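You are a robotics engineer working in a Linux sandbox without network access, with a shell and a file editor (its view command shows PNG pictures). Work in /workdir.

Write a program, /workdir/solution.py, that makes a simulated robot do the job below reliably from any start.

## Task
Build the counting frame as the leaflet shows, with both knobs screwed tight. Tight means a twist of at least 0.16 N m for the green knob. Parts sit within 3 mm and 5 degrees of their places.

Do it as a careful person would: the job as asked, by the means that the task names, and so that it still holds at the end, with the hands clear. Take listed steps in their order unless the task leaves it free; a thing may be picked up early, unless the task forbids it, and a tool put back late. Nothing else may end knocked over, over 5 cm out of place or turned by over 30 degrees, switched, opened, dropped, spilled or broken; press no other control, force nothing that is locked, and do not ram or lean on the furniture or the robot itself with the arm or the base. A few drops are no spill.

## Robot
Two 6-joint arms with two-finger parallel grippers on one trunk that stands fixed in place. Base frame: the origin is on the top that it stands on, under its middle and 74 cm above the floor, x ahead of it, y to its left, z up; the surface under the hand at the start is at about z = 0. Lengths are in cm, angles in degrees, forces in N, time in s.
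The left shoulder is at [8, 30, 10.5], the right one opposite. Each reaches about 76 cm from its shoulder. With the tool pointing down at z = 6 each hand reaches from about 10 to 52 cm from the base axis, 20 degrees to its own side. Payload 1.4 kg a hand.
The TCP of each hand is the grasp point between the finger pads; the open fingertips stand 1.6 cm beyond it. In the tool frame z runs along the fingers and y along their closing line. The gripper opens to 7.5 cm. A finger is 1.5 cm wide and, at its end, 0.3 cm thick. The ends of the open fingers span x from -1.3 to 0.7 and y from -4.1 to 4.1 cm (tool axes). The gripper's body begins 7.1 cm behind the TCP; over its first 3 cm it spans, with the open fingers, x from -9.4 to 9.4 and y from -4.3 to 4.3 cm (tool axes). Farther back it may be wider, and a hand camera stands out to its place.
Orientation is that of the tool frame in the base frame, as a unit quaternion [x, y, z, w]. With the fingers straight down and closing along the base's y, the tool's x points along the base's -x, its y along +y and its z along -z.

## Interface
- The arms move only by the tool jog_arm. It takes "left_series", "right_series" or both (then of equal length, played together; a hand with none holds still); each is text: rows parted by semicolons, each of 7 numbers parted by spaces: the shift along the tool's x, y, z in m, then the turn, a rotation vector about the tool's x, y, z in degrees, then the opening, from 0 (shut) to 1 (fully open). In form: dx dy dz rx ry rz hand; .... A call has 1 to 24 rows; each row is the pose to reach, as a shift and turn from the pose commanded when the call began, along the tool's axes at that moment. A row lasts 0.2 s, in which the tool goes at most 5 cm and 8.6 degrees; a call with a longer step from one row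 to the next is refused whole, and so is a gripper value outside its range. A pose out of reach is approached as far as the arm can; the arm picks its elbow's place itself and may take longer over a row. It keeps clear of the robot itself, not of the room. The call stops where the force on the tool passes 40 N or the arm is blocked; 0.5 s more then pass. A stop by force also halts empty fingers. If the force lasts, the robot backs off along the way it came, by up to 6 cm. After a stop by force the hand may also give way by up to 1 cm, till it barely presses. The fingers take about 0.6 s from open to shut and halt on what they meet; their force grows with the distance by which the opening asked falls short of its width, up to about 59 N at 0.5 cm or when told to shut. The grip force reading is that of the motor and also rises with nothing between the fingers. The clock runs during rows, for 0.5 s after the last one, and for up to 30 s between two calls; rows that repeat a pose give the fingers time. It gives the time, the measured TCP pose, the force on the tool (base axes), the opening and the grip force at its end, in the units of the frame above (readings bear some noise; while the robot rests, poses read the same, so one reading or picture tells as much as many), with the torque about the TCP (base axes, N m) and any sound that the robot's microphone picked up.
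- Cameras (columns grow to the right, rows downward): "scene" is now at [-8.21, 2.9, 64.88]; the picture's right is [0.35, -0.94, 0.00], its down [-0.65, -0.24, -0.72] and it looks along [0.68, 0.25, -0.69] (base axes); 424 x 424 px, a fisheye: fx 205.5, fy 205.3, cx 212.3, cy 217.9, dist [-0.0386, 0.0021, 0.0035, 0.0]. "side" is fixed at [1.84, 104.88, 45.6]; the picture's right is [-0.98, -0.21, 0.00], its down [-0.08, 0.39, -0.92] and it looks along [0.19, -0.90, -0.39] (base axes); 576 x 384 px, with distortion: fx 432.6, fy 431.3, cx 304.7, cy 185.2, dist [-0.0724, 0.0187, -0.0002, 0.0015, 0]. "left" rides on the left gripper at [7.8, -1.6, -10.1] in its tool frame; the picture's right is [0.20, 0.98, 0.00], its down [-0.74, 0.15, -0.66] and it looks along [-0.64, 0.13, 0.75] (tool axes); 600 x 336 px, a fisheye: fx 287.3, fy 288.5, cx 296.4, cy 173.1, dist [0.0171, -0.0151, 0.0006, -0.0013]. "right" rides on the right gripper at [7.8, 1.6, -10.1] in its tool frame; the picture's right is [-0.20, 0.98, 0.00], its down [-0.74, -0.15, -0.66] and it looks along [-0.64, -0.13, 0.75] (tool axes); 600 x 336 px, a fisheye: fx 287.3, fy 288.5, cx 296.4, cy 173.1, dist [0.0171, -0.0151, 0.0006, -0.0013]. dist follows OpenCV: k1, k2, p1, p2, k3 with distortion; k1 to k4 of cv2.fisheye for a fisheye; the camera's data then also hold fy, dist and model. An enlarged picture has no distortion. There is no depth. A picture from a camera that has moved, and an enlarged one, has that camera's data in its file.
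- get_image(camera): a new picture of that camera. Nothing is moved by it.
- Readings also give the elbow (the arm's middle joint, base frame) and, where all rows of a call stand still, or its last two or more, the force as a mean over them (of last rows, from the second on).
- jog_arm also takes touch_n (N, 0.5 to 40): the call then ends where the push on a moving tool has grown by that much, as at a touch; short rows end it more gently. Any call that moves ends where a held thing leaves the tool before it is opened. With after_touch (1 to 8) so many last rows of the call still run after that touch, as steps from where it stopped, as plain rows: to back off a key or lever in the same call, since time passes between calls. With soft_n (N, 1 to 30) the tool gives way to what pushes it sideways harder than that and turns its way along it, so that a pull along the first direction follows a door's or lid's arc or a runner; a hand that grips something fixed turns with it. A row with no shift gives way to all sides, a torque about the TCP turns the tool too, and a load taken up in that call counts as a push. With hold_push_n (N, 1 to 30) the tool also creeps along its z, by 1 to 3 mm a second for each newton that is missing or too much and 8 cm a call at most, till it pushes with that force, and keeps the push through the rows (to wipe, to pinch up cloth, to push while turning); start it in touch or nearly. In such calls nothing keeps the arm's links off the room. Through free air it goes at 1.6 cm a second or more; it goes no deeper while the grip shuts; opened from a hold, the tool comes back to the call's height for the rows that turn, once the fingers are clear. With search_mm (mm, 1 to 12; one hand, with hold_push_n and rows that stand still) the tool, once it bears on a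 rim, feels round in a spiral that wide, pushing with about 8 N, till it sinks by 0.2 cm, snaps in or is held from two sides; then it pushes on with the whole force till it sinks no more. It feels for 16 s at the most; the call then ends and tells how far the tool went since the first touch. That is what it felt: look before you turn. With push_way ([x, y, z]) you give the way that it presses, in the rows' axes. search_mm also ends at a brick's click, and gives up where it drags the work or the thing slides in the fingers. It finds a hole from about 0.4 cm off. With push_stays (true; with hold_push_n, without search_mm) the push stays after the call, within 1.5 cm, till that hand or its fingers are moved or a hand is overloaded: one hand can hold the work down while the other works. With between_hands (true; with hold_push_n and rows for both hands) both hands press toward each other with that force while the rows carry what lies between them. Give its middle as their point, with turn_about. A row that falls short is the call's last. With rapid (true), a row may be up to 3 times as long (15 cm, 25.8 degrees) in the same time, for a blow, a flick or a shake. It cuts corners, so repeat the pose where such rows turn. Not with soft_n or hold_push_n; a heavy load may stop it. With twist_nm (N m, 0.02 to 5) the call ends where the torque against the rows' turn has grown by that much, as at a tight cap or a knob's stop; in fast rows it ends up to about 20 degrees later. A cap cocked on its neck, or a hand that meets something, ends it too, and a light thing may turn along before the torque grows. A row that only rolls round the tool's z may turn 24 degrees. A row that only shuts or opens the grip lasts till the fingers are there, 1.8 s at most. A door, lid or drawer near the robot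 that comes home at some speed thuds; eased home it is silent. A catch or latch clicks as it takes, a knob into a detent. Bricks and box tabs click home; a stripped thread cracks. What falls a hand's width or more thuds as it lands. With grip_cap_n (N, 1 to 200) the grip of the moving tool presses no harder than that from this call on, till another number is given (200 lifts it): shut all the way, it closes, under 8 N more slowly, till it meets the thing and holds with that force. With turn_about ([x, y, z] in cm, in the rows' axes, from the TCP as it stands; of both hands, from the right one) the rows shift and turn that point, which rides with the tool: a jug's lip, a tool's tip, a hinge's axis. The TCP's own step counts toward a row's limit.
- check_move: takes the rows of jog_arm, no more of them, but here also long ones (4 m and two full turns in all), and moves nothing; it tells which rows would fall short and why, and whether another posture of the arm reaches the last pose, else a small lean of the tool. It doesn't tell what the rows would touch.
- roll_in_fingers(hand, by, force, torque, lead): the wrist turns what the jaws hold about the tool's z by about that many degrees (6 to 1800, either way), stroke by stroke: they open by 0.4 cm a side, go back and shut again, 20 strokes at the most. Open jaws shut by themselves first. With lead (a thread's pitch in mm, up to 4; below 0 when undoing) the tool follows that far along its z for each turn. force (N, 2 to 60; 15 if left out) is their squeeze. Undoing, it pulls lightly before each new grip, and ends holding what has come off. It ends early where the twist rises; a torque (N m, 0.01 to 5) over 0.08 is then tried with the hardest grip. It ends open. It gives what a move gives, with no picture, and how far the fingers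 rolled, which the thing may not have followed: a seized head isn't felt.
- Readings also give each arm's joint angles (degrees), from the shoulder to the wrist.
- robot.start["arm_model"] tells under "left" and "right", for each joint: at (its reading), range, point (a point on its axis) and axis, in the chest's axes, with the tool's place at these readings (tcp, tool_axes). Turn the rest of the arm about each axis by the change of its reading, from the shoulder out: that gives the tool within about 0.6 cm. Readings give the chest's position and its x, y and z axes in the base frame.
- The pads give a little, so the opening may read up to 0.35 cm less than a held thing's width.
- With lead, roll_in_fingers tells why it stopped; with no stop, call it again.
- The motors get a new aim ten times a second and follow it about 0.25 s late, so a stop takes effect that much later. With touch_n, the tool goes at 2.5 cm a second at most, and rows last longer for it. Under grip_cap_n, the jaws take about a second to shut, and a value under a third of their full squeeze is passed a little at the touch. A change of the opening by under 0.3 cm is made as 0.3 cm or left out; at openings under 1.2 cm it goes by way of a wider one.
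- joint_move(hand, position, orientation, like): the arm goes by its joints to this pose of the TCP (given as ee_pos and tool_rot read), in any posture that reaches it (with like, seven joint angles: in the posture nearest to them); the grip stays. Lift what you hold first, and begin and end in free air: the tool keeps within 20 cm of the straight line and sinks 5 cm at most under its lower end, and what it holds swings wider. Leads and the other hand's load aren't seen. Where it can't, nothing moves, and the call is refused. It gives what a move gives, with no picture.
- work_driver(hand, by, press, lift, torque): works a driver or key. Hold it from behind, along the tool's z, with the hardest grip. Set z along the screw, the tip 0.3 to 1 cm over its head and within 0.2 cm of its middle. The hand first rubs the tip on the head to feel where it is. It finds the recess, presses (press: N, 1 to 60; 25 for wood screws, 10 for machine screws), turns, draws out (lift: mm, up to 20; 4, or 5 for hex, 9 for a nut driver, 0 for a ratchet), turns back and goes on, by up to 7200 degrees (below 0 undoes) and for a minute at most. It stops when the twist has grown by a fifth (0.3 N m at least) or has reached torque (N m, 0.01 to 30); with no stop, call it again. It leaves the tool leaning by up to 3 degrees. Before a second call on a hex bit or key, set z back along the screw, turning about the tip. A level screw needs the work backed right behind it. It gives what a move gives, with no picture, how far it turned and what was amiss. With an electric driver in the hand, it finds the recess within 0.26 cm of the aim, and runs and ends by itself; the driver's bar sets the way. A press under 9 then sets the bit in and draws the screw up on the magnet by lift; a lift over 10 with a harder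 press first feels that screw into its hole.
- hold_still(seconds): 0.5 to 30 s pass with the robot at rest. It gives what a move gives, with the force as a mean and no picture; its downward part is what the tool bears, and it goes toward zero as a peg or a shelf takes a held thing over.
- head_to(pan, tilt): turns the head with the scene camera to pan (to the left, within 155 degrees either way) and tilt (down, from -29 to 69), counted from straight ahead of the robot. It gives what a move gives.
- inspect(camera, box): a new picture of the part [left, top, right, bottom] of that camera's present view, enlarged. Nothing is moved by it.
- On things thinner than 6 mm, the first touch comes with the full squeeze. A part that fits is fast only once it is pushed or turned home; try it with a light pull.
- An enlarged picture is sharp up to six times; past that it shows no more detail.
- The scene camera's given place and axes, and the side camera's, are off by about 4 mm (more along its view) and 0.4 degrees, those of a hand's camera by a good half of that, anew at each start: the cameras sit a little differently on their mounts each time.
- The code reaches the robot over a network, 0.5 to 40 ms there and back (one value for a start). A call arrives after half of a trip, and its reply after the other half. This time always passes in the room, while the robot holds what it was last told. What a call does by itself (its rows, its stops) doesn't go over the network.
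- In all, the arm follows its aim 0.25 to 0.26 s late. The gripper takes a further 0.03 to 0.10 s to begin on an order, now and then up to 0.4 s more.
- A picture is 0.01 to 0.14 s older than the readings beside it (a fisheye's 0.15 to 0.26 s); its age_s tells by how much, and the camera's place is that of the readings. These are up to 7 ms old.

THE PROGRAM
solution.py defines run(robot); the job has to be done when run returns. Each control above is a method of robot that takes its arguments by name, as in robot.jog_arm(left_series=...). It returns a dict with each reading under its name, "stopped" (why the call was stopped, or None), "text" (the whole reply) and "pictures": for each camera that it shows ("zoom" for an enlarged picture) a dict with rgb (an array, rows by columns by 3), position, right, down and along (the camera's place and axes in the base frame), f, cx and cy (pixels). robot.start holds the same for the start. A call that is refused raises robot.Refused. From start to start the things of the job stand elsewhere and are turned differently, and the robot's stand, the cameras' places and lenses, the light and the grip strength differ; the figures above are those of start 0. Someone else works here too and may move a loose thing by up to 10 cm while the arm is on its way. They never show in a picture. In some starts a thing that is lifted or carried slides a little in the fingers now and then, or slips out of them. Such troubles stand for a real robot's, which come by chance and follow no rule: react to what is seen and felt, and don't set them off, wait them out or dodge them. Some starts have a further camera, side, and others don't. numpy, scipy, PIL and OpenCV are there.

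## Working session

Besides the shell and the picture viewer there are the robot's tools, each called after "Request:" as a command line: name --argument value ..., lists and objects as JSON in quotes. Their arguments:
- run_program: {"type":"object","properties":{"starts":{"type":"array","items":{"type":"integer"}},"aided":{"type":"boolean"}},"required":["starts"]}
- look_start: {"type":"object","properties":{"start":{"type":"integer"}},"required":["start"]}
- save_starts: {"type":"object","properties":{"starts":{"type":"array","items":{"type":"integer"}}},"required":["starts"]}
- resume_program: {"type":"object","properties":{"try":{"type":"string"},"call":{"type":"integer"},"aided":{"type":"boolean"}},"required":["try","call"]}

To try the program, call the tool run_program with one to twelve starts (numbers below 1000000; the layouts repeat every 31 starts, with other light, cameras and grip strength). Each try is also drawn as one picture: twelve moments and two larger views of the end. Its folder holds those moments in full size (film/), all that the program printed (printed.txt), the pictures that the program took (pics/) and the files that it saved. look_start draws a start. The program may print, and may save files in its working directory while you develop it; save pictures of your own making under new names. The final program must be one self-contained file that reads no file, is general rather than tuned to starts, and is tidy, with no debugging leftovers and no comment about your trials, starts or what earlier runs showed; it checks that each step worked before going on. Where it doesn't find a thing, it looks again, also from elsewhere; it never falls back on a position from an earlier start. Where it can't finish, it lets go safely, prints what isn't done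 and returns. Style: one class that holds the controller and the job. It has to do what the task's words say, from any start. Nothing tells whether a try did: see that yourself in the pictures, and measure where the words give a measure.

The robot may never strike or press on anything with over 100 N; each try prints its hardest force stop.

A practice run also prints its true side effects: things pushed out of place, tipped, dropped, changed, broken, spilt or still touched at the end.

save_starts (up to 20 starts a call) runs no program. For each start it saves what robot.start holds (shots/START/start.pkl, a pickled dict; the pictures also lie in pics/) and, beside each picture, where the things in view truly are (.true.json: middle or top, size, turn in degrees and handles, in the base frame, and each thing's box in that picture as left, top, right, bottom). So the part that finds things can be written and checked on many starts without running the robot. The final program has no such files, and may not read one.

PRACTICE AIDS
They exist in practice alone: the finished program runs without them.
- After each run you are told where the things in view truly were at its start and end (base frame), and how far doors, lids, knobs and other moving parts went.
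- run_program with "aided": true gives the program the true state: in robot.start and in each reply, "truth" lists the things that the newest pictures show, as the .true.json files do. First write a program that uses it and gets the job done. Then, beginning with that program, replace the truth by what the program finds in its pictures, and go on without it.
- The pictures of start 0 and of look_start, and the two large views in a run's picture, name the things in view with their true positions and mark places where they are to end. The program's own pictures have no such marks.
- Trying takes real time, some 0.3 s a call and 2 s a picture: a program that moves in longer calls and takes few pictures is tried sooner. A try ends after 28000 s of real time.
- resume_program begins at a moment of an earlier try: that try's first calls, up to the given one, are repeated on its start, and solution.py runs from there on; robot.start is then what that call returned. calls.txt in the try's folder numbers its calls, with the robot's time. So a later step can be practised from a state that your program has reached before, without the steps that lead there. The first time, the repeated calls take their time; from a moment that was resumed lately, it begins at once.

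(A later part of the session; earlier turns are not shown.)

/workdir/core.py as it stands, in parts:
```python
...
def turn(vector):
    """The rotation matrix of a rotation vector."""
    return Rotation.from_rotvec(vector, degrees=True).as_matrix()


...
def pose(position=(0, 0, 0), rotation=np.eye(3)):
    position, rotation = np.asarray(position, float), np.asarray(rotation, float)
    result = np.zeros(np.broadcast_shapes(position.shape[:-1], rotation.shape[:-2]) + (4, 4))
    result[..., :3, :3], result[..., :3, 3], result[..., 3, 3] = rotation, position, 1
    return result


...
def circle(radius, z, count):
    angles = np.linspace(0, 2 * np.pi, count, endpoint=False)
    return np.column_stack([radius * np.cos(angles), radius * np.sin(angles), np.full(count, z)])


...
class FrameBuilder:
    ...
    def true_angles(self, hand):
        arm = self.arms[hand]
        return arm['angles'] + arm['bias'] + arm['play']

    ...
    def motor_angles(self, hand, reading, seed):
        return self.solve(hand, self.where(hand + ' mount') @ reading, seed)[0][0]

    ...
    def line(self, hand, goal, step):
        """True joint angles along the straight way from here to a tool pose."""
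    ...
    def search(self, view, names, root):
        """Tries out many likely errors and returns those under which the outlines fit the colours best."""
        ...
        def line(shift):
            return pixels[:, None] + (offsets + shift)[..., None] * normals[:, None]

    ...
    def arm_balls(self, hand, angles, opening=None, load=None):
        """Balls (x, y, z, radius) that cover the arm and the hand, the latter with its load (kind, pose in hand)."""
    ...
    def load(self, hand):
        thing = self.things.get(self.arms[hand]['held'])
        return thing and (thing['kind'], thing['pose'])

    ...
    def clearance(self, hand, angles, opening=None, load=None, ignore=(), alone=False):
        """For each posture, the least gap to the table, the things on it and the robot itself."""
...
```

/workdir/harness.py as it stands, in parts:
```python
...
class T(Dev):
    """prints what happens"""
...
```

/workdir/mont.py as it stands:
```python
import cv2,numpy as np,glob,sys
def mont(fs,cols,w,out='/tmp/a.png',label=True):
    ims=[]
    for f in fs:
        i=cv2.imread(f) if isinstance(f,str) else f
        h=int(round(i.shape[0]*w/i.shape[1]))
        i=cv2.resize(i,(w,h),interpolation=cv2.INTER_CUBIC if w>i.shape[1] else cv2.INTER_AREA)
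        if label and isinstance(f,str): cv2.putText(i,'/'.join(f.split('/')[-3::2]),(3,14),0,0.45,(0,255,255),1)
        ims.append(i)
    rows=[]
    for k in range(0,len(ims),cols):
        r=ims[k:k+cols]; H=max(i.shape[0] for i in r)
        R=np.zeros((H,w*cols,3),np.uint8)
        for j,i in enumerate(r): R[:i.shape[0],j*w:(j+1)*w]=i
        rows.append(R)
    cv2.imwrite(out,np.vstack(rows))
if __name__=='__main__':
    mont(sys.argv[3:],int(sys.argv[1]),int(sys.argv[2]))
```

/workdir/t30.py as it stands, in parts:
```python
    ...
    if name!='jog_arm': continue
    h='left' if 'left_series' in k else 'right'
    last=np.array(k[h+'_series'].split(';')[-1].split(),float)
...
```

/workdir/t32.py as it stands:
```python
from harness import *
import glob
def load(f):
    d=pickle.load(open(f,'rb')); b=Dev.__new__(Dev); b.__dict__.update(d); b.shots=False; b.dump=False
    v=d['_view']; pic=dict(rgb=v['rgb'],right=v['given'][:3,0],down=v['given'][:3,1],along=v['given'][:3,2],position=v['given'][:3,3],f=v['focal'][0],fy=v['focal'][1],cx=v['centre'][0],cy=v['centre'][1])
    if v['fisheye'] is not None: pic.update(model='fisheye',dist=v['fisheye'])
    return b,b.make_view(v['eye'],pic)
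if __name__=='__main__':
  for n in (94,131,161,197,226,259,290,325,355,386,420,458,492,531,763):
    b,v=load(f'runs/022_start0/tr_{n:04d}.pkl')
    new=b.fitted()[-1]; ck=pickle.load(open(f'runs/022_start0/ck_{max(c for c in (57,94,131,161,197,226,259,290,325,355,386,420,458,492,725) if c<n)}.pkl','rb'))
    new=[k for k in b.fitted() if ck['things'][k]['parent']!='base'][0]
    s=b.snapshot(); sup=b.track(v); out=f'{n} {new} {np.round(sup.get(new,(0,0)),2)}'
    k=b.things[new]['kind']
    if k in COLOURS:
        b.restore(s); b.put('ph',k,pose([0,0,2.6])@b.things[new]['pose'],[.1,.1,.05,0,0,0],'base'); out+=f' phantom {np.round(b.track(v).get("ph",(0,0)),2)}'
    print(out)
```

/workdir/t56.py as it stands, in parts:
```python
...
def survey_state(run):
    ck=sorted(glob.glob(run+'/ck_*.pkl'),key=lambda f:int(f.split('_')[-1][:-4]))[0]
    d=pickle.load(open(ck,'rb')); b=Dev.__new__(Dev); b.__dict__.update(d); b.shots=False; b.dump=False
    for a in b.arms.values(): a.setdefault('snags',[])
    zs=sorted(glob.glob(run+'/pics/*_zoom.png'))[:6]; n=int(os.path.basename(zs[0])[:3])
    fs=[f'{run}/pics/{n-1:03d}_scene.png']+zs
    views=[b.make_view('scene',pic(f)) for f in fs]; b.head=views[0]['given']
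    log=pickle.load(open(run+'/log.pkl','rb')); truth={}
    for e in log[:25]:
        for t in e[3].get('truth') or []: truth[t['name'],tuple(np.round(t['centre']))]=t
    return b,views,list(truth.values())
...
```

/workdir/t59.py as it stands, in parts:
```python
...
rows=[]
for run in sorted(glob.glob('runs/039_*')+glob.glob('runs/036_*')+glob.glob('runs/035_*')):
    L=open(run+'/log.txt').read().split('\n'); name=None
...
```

```bash
cd /workdir; python3 - <<'E'
import pickle,numpy as np
L=pickle.load(open('runs/039_start21/log.pkl','rb'))
for n,name,k,r in L:
    if 734<=n<=749 or 707<=n<=713:
        print(n,name,len(k.get('right_series','').split(';')),r.get('right_joint angles'),r.get('right_ee_pos'),r.get('right_wrist_force'),r.get('right_torque'),r.get('stopped'))
        if n in(745,746): print(r['text'][:900])
E
sed -n 692,740p runs/039_start21/log.txt | grep -v "^     " | cut -c1-200; ls runs/039_start21/film
```

```text
707 jog_arm 2 [75.4, 18.5, 0.0, 72.0, 39.3, 87.4, 0.9] [18.0, 19.13, 22.58] [-1.7, -7.7, -4.8] [-0.04, -0.01, 0.1] None
708 jog_arm 12 [66.1, 38.2, 0.0, 38.6, 72.1, 51.6, -51.4] [19.31, 18.96, 21.91] [-5.9, -10.8, -6.8] [0.01, -0.05, -0.08] None
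709 get_image 1 None None None None None
710 inspect 1 None None None None None
711 jog_arm 3 [66.2, 37.0, 0.0, 38.7, 72.4, 51.6, -51.5] [19.15, 18.59, 22.8] [3.7, 7.9, 4.9] [-0.1, -0.05, -0.05] None
712 jog_arm 5 [63.5, 40.2, 0.0, 28.0, 74.3, 50.3, -54.6] [21.88, 19.35, 25.95] [-6.6, -8.2, -8.8] [0.68, -0.4, -0.08] None
713 jog_arm 24 [-20.7, 29.6, 0.0, 41.9, 76.3, 66.0, -31.4] [50.41, -41.8, 25.01] [2.7, -1.5, 1.2] [0.01, 0.01, 0.07] None
734 jog_arm 2 [75.3, 18.2, 0.0, 72.0, 39.8, 87.7, 1.2] [18.0, 18.87, 22.7] [-1.2, -4.5, -1.5] [0.01, 0.05, 0.0] None
735 jog_arm 12 [66.2, 37.9, 0.0, 38.9, 71.7, 51.8, -50.9] [19.25, 18.94, 22.09] [-4.1, -5.2, -3.9] [-0.01, -0.08, -0.05] None
736 get_image 1 None None None None None
737 inspect 1 None None None None None
738 jog_arm 1 [66.0, 37.9, 0.0, 39.0, 71.6, 51.2, -51.1] [19.29, 18.98, 22.13] [2.2, 3.9, 6.6] [-0.11, -0.13, -0.11] None
739 jog_arm 18 [84.3, 37.0, 0.0, 40.7, 70.8, 123.1, 52.4] [17.16, 19.53, 21.48] [-0.2, -10.8, -0.4] [-0.03, 0.05, 0.15] None
740 jog_arm 3 [84.4, 36.7, 0.0, 40.4, 70.7, 124.0, 52.7] [17.25, 19.52, 21.96] [0.9, 10.6, 2.6] [-0.12, -0.02, 0.04] None
741 jog_arm 1 [84.4, 36.0, 0.0, 40.5, 69.4, 124.0, 52.7] [17.27, 19.84, 22.82] [0.8, 7.4, 3.5] [-0.13, 0.02, 0.08] None
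742 jog_arm 19 [65.9, 38.3, 0.0, 38.1, 72.3, 51.7, -51.0] [19.47, 18.87, 22.1] [-6.5, -8.4, -6.6] [0.0, -0.1, -0.09] None
743 get_image 1 None None None None None
744 inspect 1 None None None None None
745 jog_arm 3 [66.0, 37.6, 0.0, 37.2, 73.0, 51.8, -51.2] [19.38, 18.62, 23.07] [5.2, 9.5, 6.5] [-0.1, -0.03, -0.09] None
t: 1299.9
left_ee_pos: [-22.73, 54.5, 24.67]
left_tool_rot: [0.913, -0.334, -0.218, -0.081]
left_wrist_force: [1.6, -1.3, -1.1]
left_torque: [0.04, 0.05, -0.04]
left_gripper_width: 4.62
left_grip_force: 0.0
left_joint angles: [-139.6, 14.5, 0.0, 60.7, 77.8, 90.0, 0.2]
left_elbow: [-0.62, 35.6, 36.1]
right_ee_pos: [19.38, 18.62, 23.07]
right_tool_rot: [0.822, -0.396, -0.345, -0.22]
right_wrist_force: [5.2, 9.5, 6.5]
right_torque: [-0.1, -0.03, -0.09]
right_gripper_width: 4.62
right_grip_force: 0.2
right_joint angles: [66.0, 37.6, 0.0, 37.2, 73.0, 51.8, -51.2]
right_elbow: [13.39, -13.49, 31.4]
right joints allow a turn about the tool's z of: [20.0, -60.0]
chest position: [0.0, -0.0, 10.52]
chest axes: [[1.0, 0.0, 0.0], [0.0, 1.0, 0.0], [0.0, 0.0, 1.0]]
head pan, tilt: [8.8, 55.9]
746 jog_arm 5 [63.3, 41.7, 0.0, 22.6, 71.9, 50.8, -54.3] [22.79, 20.65, 28.15] [-5.2, -5.4, -5.2] [1.0, -0.54, -0.06] None
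t: 1301.5
left_ee_pos: [-22.73, 54.51, 24.67]
left_tool_rot: [0.913, -0.334, -0.218, -0.081]
left_wrist_force: [1.0, -0.6, -0.9]
left_torque: [0.01, 0.08, -0.02]
left_gripper_width: 4.62
left_grip_force: 0.1
left_joint angles: [-139.6, 14.6, 0.0, 60.7, 77.8, 90.0, 0.2]
left_elbow: [-0.62, 35.6, 36.1]
right_ee_pos: [22.79, 20.65, 28.15]
right_tool_rot: [0.813, -0.346, -0.338, -0.325]
right_wrist_force: [-5.2, -5.4, -5.2]
right_torque: [1.0, -0.54, -0.06]
right_gripper_width: 4.62
right_grip_force: 0.1
right_joint angles: [63.3, 41.7, 0.0, 22.6, 71.9, 50.8, -54.3]
right_elbow: [14.81, -12.51, 30.2]
right joints allow a turn about the tool's z of: [0.0, -60.0]
chest position: [0.0, -0.0, 10.52]
chest axes: [[1.0, 0.0, 0.0], [0.0, 1.0, 0.0], [0.0, 0.0, 1.0]]
head pan, tilt: [8.8, 55.9]
747 jog_arm 24 [-19.1, 31.0, 0.0, 38.9, 73.8, 66.4, -31.5] [52.34, -41.19, 26.0] [8.7, -4.2, 6.6] [0.11, 0.04, 0.09] None
748 jog_arm 24 [-104.9, 19.5, 0.0, 54.2, 75.5, 82.0, -8.2] [-2.97, -70.23, 25.22] [-1.9, -5.6, 4.9] [-0.01, -0.06, 0.05] None
749 jog_arm 14 [-140.4, 14.9, 0.0, 60.8, 75.3, 88.4, 1.5] [-23.58, -55.21, 24.76] [-4.9, -3.8, 5.6] [-0.02, -0.01, 0.07] None
  [757] see scene f206 base:0.53/64 [ 0.01  0.01 -0.  ] knob 1:0.76/12 [ 0.01  0.01 -0.  ]
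  [757] see scene f391 
  [757] see scene f460 base:0.62/148 [0. 0. 0.] knob 1:0.91/14 [ 0. -0. -0.]
  [757] see scene f404 base:0.61/31 [-0.  0.  0.] knob 1:0.93/13 [-0.  0. -0.]
  [757] see scene f521 
  [757] see scene f591 base:0.65/195 [-0. -0. -0.] knob 1:0.84/19 [-0. -0. -0.]
  [757] see scene f517 base:0.60/73 [-0.  0.  0.] knob 1:0.89/16 [-0.  0. -0.]
SURVEY wanting []
== tighten(9.8,) real 1571: call 757 t=1315.5
APPROACH right knob 1 [20.26 17.02 19.95] tilt 43
  [760] travel right [-0.11  0.02 -0.02] rot [-0.1 -0.   0.4] [75. 13. 71. 46. 88.  1.] 5.5
  [761] confirm right ('base',) 0.49/21 | 0.49/21 [-0.03  0.04  0.  ] 
  [762] glide [ 0.11  0.16 -0.01] rot [ 0.4 -0.2  0.1] F [1.7, 0.4, 3.6]
  [763] confirm right ('base',) 0.20/16 | 0.21/16 [0.04 0.05 0.  ] 
  [764] confirm scene ('base',) 0.64/252 + 0.21/16 | 0.64/252 + 0.21/16 | 0.64/252 + 0.21/16 [ 0.02 -0.04  0.  ] 
  [765] glide [-0.12  0.05  0.07] rot [ 0.4 -0.2  0.1] F [0.6, 0.0, 2.5]
  [766] nod short 0.32 F [-0.4, -1.1, 1.7] knob 1: true [20.4, 17.8, 19.2] yaw -80.0 tilt 0 | est-true [ 0.04 -0.01  0.06] lean 0.0
  [766] at knob 1: true [20.4, 17.8, 19.2] yaw -80.0 tilt 0 | est-true [ 0.04 -0.01  0.06] lean 0.0
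  [768] confirm right ('base',) 0.08/5 | 0.09/5 [0.02 0.02 0.  ] 
  [769] confirm scene ('base',) 0.65/285 + 0.07/5 | 0.65/285 + 0.07/5 | 0.65/285 + 0.07/5 [ 0. -0.  0.] 
  [771] swing 6 0 None [121.  25.] M [0.11, 0.03, 0.1] F [-1.0, -9.5, -0.3] z 19.26 true [20.4, 17.8, 19.2] yaw 178.0 tilt 0 | est-true [ 0.04 -0.02  0.06] lean 0.0 true [27.4, 10.9, 9.3] yaw 135.0 ti
  [775] confirm right ('base',) 0.04/5 | 0.01/6 [0.03 0.09 0.  ] 
  [776] confirm scene ('base',) 0.64/285 + 0.08/5 | 0.64/285 + 0.08/5 | 0.64/285 + 0.08/5 [0. 0. 0.] 
  [777] nod short -0.38 F [1.6, 5.3, 0.1] knob 1: true [20.4, 17.8, 19.2] yaw 178.0 tilt 0 | est-true [ 0.05 -0.01  0.03] lean 0.0
  [779] swing 6 0 None [121.  25.] M [0.22, 0.04, 0.11] F [0.2, -10.3, -0.6] z 19.23 true [20.4, 17.8, 19.2] yaw 75.0 tilt 0 | est-true [ 0.05 -0.01  0.03] lean 0.0 true [27.4, 10.9, 9.3] yaw 135.0 ti
  [783] confirm right ('base',) 0.13/5 | 0.10/5 [ 0. -0. -0.] 
  [784] confirm scene ('base',) 0.65/285 + 0.18/5 | 0.65/285 + 0.18/5 | 0.65/285 + 0.18/5 [0.   0.01 0.  ] 
  [786] swing 6 0 None [121.  25.] M [-0.02, 0.04, 0.1] F [0.7, -8.2, 0.6] z 19.20 true [20.4, 17.8, 19.2] yaw -26.0 tilt 0 | est-true [ 0.05 -0.01 -0.  ] lean 0.0 true [27.4, 10.9, 9.3] yaw 135.0 til
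  [790] confirm right ('base',) 0.11/5 | 0.12/5 [-0.01  0.01  0.  ] 
  [791] confirm scene ('base',) 0.64/284 + 0.10/5 | 0.64/284 + 0.10/5 | 0.64/284 + 0.10/5 [-0.   -0.01  0.  ] 
  [792] settle x1 0.32 -> 0.11
  [793] nod short -0.54 F [1.4, 0.8, -1.9] knob 1: true [20.4, 17.8, 19.2] yaw -26.0 tilt 0 | est-true [ 0.04 -0.01 -0.04] lean 0.0
  [795] swing 6 0 None [121.  25.] M [0.22, -0.01, 0.13] F [0.6, -10.3, 0.1] z 19.16 true [20.4, 17.8, 19.1] yaw -128.0 tilt 0 | est-true [ 0.04 -0.01  0.06] lean 0.0 true [27.4, 10.9, 9.3] yaw 135.0 
00_0s.png
01_46s.png
02_107s.png
03_180s.png
04_273s.png
05_427s.png
06_659s.png
07_800s.png
08_989s.png
09_1221s.png
10_1460s.png
11_1653s.png
```

```bash
cd /workdir; cat > t60.py <<'E'
from t32 import *
run='runs/039_start21'
L={n:(name,k,r) for n,name,k,r in pickle.load(open(run+'/log.pkl','rb'))}
for n0 in (709,743):
    b,v=load(f'{run}/tr_{n0:04d}.pkl'); a=b.arms['right']; c=a['command']
    print('cmd',b.motor_angles('right',c,a['angles']),'at',a['angles'],'bias',a['bias'])
    for n in (n0+2,n0+3):
        rows=np.array([[float(x) for x in r.split()] for r in L[n][1]['right_series'].split(';')])
        for r in rows: print('  ',n,b.motor_angles('right',c@pose(r[:3]*100,turn(r[3:6])),a['angles']))
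        c=c@pose(rows[-1,:3]*100,turn(rows[-1,3:6])); print('   got',L[n][2]['right_joint angles'])
    limbs,tool=b.arm_balls('right',b.true_angles('right'))
    d=np.linalg.norm(limbs[0][:,None,:3]-tool[0][None,:,:3],axis=2)-limbs[0][:,None,3]-tool[0][None,:,3]
    print(d[10:18,:19].min(0).round(1)); print(limbs[0].round(1)[[9,17,20]], tool[0][0])
    print(b.clearance('right',b.true_angles('right')))
E
python3 t60.py; python3 mont.py 2 800 runs/039_start21/ov_0743_right.jpg runs/039_start21/ov_0744_scene.jpg runs/039_start21/film/10_1460s.png runs/039_start21/film/09_1221s.png
```

```text
cmd [ 65.89  38.94  38.73  72.04  50.41 -51.88] at [ 66.05  38.46  38.24  72.11  51.49 -51.42] bias [ 0.15  0.23  0.74  5.64  1.18 -1.5 ]
   711 [ 65.89  36.15  38.75  72.03  50.41 -51.88]
   711 [ 65.89  35.71  38.76  72.02  50.41 -51.88]
   711 [ 65.89  35.71  38.76  72.02  50.41 -51.88]
   got [66.2, 37.0, 0.0, 38.7, 72.4, 51.6, -51.5]
   712 [ 65.06  38.68  35.79  76.24  49.94 -53.4 ]
   712 [ 64.45  39.29  33.25  78.68  49.69 -54.1 ]
   712 [ 63.84  40.17  30.19  81.44  49.44 -54.82]
   712 [ 63.22  41.45  26.35  83.91  49.24 -55.39]
   712 [ 63.22  41.45  26.35  83.27  49.3  -55.24]
   got [63.5, 40.2, 0.0, 28.0, 74.3, 50.3, -54.6]
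[12.   4.5  1.9 -0.5 11.3 10.6  9.8  9.1  8.3  7.5  9.9  9.   8.7 10.3  9.4  8.9 11.5 10.5  9.6]
[[ 15.7 -12.8  30.8   3.8]
 [ 24.8   8.   41.9   3.6]
 [ 27.5  14.1  36.8   3.8]] [28.03  5.53 22.47  1.9 ]
[0.57]
cmd [ 65.71  39.05  38.1   72.29  50.64 -51.65] at [ 65.85  38.31  38.07  72.25  51.6  -50.94] bias [ 0.2   0.24  0.57  5.8   1.27 -1.43]
   745 [ 65.71  36.06  38.12  72.28  50.64 -51.65]
   745 [ 65.71  35.7   38.1   72.29  50.64 -51.65]
   745 [ 65.71  35.7   38.1   72.29  50.64 -51.65]
   got [66.0, 37.6, 0.0, 37.2, 73.0, 51.8, -51.2]
   746 [ 64.91  39.32  33.75  77.12  50.35 -53.02]
   746 [ 64.31  40.05  30.97  79.71  50.1  -53.71]
   746 [ 63.7   41.1   27.55  82.69  49.85 -54.41]
   746 [ 63.08  42.78  22.89  85.53  49.65 -54.98]
   746 [ 63.08  42.78  22.89  84.82  49.7  -54.83]
   got [63.3, 41.7, 0.0, 22.6, 71.9, 50.8, -54.3]
[11.9  4.5  1.9 -0.5 11.2 10.5  9.7  9.   8.2  7.4  9.9  9.   8.7 10.3  9.4  8.9 11.5 10.4  9.6]
[[ 15.7 -12.8  30.8   3.8]
 [ 24.8   7.8  42.    3.6]
 [ 27.5  13.9  36.9   3.8]] [27.98  5.32 22.6   1.9 ]
[0.68]
```

View /tmp/a.png

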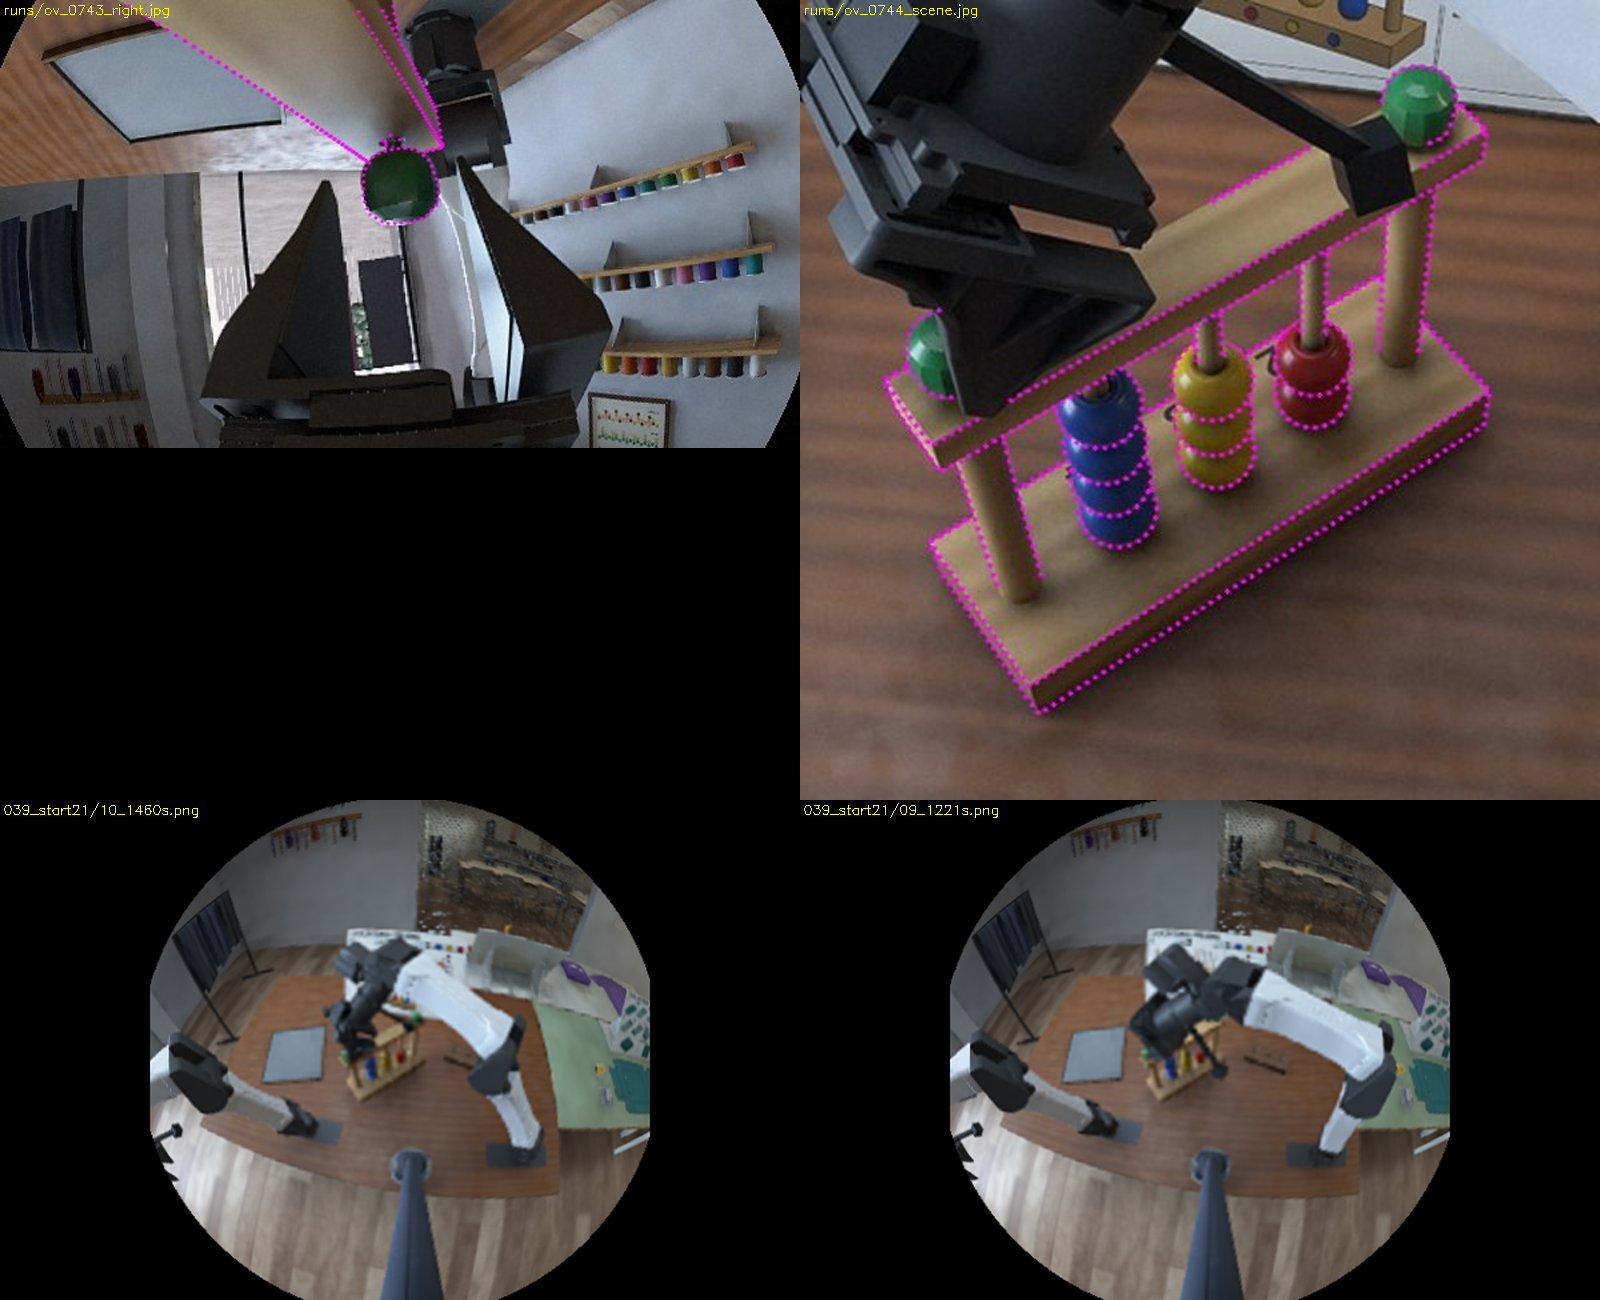

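```bash
cd /workdir; cat > t61.py <<'E'
from t32 import *
import re
P=[]
for run in sorted(glob.glob('runs/039_*')+glob.glob('runs/036_*')+glob.glob('runs/035_*')):
    if not os.path.exists(run+'/log.pkl'): continue
    cks=sorted(glob.glob(run+'/ck_*.pkl'),key=lambda f:int(f.split('_')[-1][:-4]))
    if not cks: continue
    d=pickle.load(open(cks[-1],'rb'))
    for n,name,k,r in pickle.load(open(run+'/log.pkl','rb')):
        if name!='jog_arm': continue
        h='left' if 'left_series' in k else 'right'
        q=np.array(r[h+'_joint angles'])[JOINTS]; t=np.array(r[h+'_torque']); m=re.search(h+r" joints allow a turn about the tool's z of: \[(.*?), (.*?)\]",r['text'])
        P.append((run[5:],n,h,q,q+d['arms'][h]['bias'],np.hypot(*t[:2]),m and (float(m[1]),float(m[2]))))
pickle.dump(P,open('/tmp/P.pkl','wb'))
Q=np.array([p[4] for p in P]); T=np.array([p[5] for p in P])
im=np.full((700,1000,3),255,np.uint8)
for g in range(30,151,10): cv2.line(im,((g-30)*8,0),((g-30)*8,700),(220,220,220)); cv2.putText(im,str(g),((g-30)*8,690),0,.5,(0,0,0))
for g in range(30,100,10): cv2.line(im,(0,(95-g)*10),(1000,(95-g)*10),(220,220,220)); cv2.putText(im,str(g),(0,(95-g)*10),0,.5,(0,0,0))
for i in np.argsort(T): cv2.circle(im,(int((Q[i,4]-30)*8),int((95-Q[i,3])*10)),2 if T[i]<.5 else 5,(160,160,160) if T[i]<.5 else (0,0,255),-1)
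cv2.imwrite('/tmp/a.png',im)
for p in P:
    if p[5]>.5: print(p)
E
python3 t61.py | cut -c1-200 | head -50
```

```text
('035_start13', 150, 'right', array([ 74.6, -18.7, 110.4,  72.9,  92.9,  43.4]), array([ 74.51, -17.33, 109.05,  79.07,  92.33,  41.94]), np.float64(0.5748912940721924), (70.0, -180.0))
('035_start13', 171, 'right', array([ 74.4, -19.3, 111.4,  72.9,  91.7,  43.2]), array([ 74.31, -17.93, 110.05,  79.07,  91.13,  41.74]), np.float64(0.608276253029822), (70.0, -180.0))
('035_start13', 205, 'right', array([ 74. , -18.5, 111.3,  73. ,  90.9,  42.8]), array([ 73.91, -17.13, 109.95,  79.17,  90.33,  41.34]), np.float64(0.5162363799656122), (70.0, -180.0))
('035_start13', 240, 'right', array([ 74.1, -18.5, 111.2,  72.7,  91.4,  42.9]), array([ 74.01, -17.13, 109.85,  78.87,  90.83,  41.44]), np.float64(0.5385164807134505), (70.0, -180.0))
('035_start13', 277, 'right', array([ 73.8, -18.6, 111.3,  72.8,  91.3,  42.5]), array([ 73.71, -17.23, 109.95,  78.97,  90.73,  41.04]), np.float64(0.5103920062069938), (70.0, -180.0))
('036_start2', 364, 'right', array([57.4,  6.1, 87.4, 47.1, 85. , -5.4]), array([57.46,  8.54, 88.26, 45.28, 85.97, -3.2 ]), np.float64(0.5554277630799527), (120.0, -110.0))
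('036_start2', 369, 'right', array([57.3,  7.8, 85.9, 46.3, 85. , -5.4]), array([57.36, 10.24, 86.76, 44.48, 85.97, -3.2 ]), np.float64(0.5727128425310541), (120.0, -110.0))
('036_start2', 389, 'right', array([57. ,  2.8, 94.7, 36.6, 84.7, -5.3]), array([57.06,  5.24, 95.56, 34.78, 85.67, -3.1 ]), np.float64(0.5056678751908212), (120.0, -110.0))
('036_start2', 401, 'right', array([ 57.5,  -3.6, 104.2,  28.1,  84.6,  -4.3]), array([ 57.56,  -1.16, 105.06,  26.28,  85.57,  -2.1 ]), np.float64(0.5126402247190518), (120.0, -110.0))
('036_start2', 425, 'right', array([ 57.5,  -2.3, 104.1,  25.6,  84.7,  -4.3]), array([ 57.56,   0.14, 104.96,  23.78,  85.67,  -2.1 ]), np.float64(0.5385164807134504), (120.0, -110.0))
('036_start8', 416, 'right', array([ 42.9,  35.9,  80.2,  41.5,  81.8, -16.7]), array([ 43.47,  36.08,  80.7 ,  44.25,  82.35, -17.57]), np.float64(0.5777542730261715), (140.0, -100.0))
('039_start13', 534, 'right', array([65.9, 44.8, 79.5, 77.1, 63.8, 43. ]), array([66.  , 45.78, 80.  , 81.74, 63.05, 41.49]), np.float64(0.6307138812488592), (70.0, -170.0))
('039_start13', 535, 'right', array([65.9, 44.7, 79.3, 76.7, 63.3, 43. ]), array([66.  , 45.68, 79.8 , 81.34, 62.55, 41.49]), np.float64(0.6545991139621257), (70.0, -170.0))
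('039_start21', 712, 'right', array([ 63.5,  40.2,  28. ,  74.3,  50.3, -54.6]), array([ 63.71,  40.44,  28.54,  80.12,  51.59, -56.03]), np.float64(0.7889233169326408), (0.0, -60.0))
('039_start21', 746, 'right', array([ 63.3,  41.7,  22.6,  71.9,  50.8, -54.3]), array([ 63.51,  41.94,  23.14,  77.72,  52.09, -55.73]), np.float64(1.1364858116140297), (0.0, -60.0))
```

View /tmp/a.png

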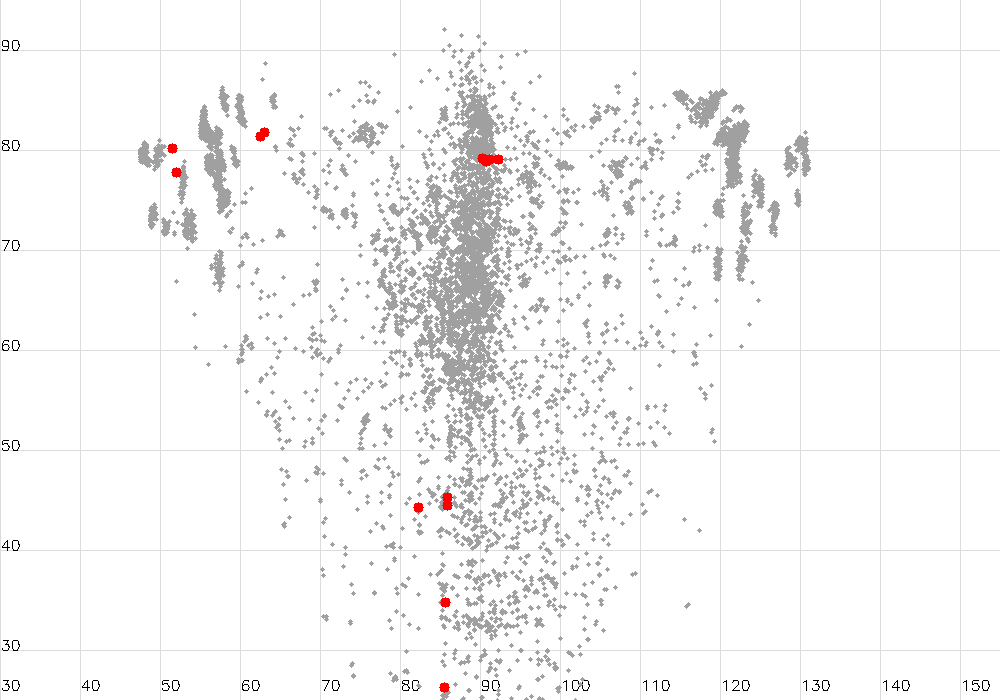

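```bash
cd /workdir; cat > t62.py <<'E'
import re,glob,pickle,numpy as np,os
P={(p[0],p[1]):p for p in pickle.load(open('/tmp/P.pkl','rb'))}
R=[]
for run in sorted(glob.glob('runs/039_*')+glob.glob('runs/036_*')+glob.glob('runs/035_*')):
    for m in re.finditer(r'\[(\d+)\] (?:glide|travel \w+) \[(.*?)\] rot \[(.*?)\]',open(run+'/log.txt').read()):
        p=P.get((run[5:],int(m[1])))
        if p: R.append((p,np.array(m[2].split(),float),np.array(m[3].split(),float)))
for p,e,r in R:
    if np.linalg.norm(r)>4.5 or p[3][2]<36: print(p[0],p[1],p[2],p[3],round(p[5],2),p[6],e,r)
E
python3 t62.py | cut -c1-200 | head -70
```

```text
035_start13 150 right [ 74.6 -18.7 110.4  72.9  92.9  43.4] 0.57 (70.0, -180.0) [0.41 0.29 2.21] [ 4.5 -2.8 -0. ]
036_start11 119 right [70.3 58.8 33.2 62.3 84.9 -2.4] 0.09 (120.0, -110.0) [0.01 0.03 0.11] [-0.  -0.1  0. ]
036_start13 334 right [61.7 58.6 32.5 55.6 91.2  3.2] 0.09 (110.0, -120.0) [0.11 0.13 0.02] [ 0.2 -0.2  0.2]
036_start7 187 right [74.7 64.8 19.6 69.1 95.8 11.8] 0.1 (100.0, -130.0) [-0.03 -0.03  0.01] [0.  0.  0.1]
039_start18 38 left [62.5 47.1 19.3 82.9 88.8  6.8] 0.36 (130.0, -110.0) [ 0.67 -0.93  0.05] [-2.  -1.3 -0. ]
039_start18 60 left [64.5 -8.8 99.  62.7 81.8 -9.6] 0.14 (110.0, -130.0) [ 0.45 -1.45  1.59] [-5.4 -1.6 -0.3]
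039_start20 161 right [78.8 59.9 28.3 63.5 95.9 20.8] 0.03 (100.0, -60.0) [0.05 0.16 0.32] [ 0.5 -0.  -0. ]
039_start20 410 left [66.4 39.9 31.4 83.  85.8 -6.6] 0.03 (110.0, -130.0) [ 0.11 -0.09 -0.12] [ 0.1 -0.  -0.1]
039_start21 35 left [51.  53.4 18.8 78.9 85.3 -7.4] 0.13 (110.0, -130.0) [-0.06 -0.15  0.03] [-0.2 -0.1 -0.2]
039_start21 712 right [ 63.5  40.2  28.   74.3  50.3 -54.6] 0.79 (0.0, -60.0) [1.49 2.63 0.83] [ 6.9 -3.2  0.1]
039_start21 746 right [ 63.3  41.7  22.6  71.9  50.8 -54.3] 1.14 (0.0, -60.0) [2.21 4.07 2.54] [12.1 -6.1  0.1]
```

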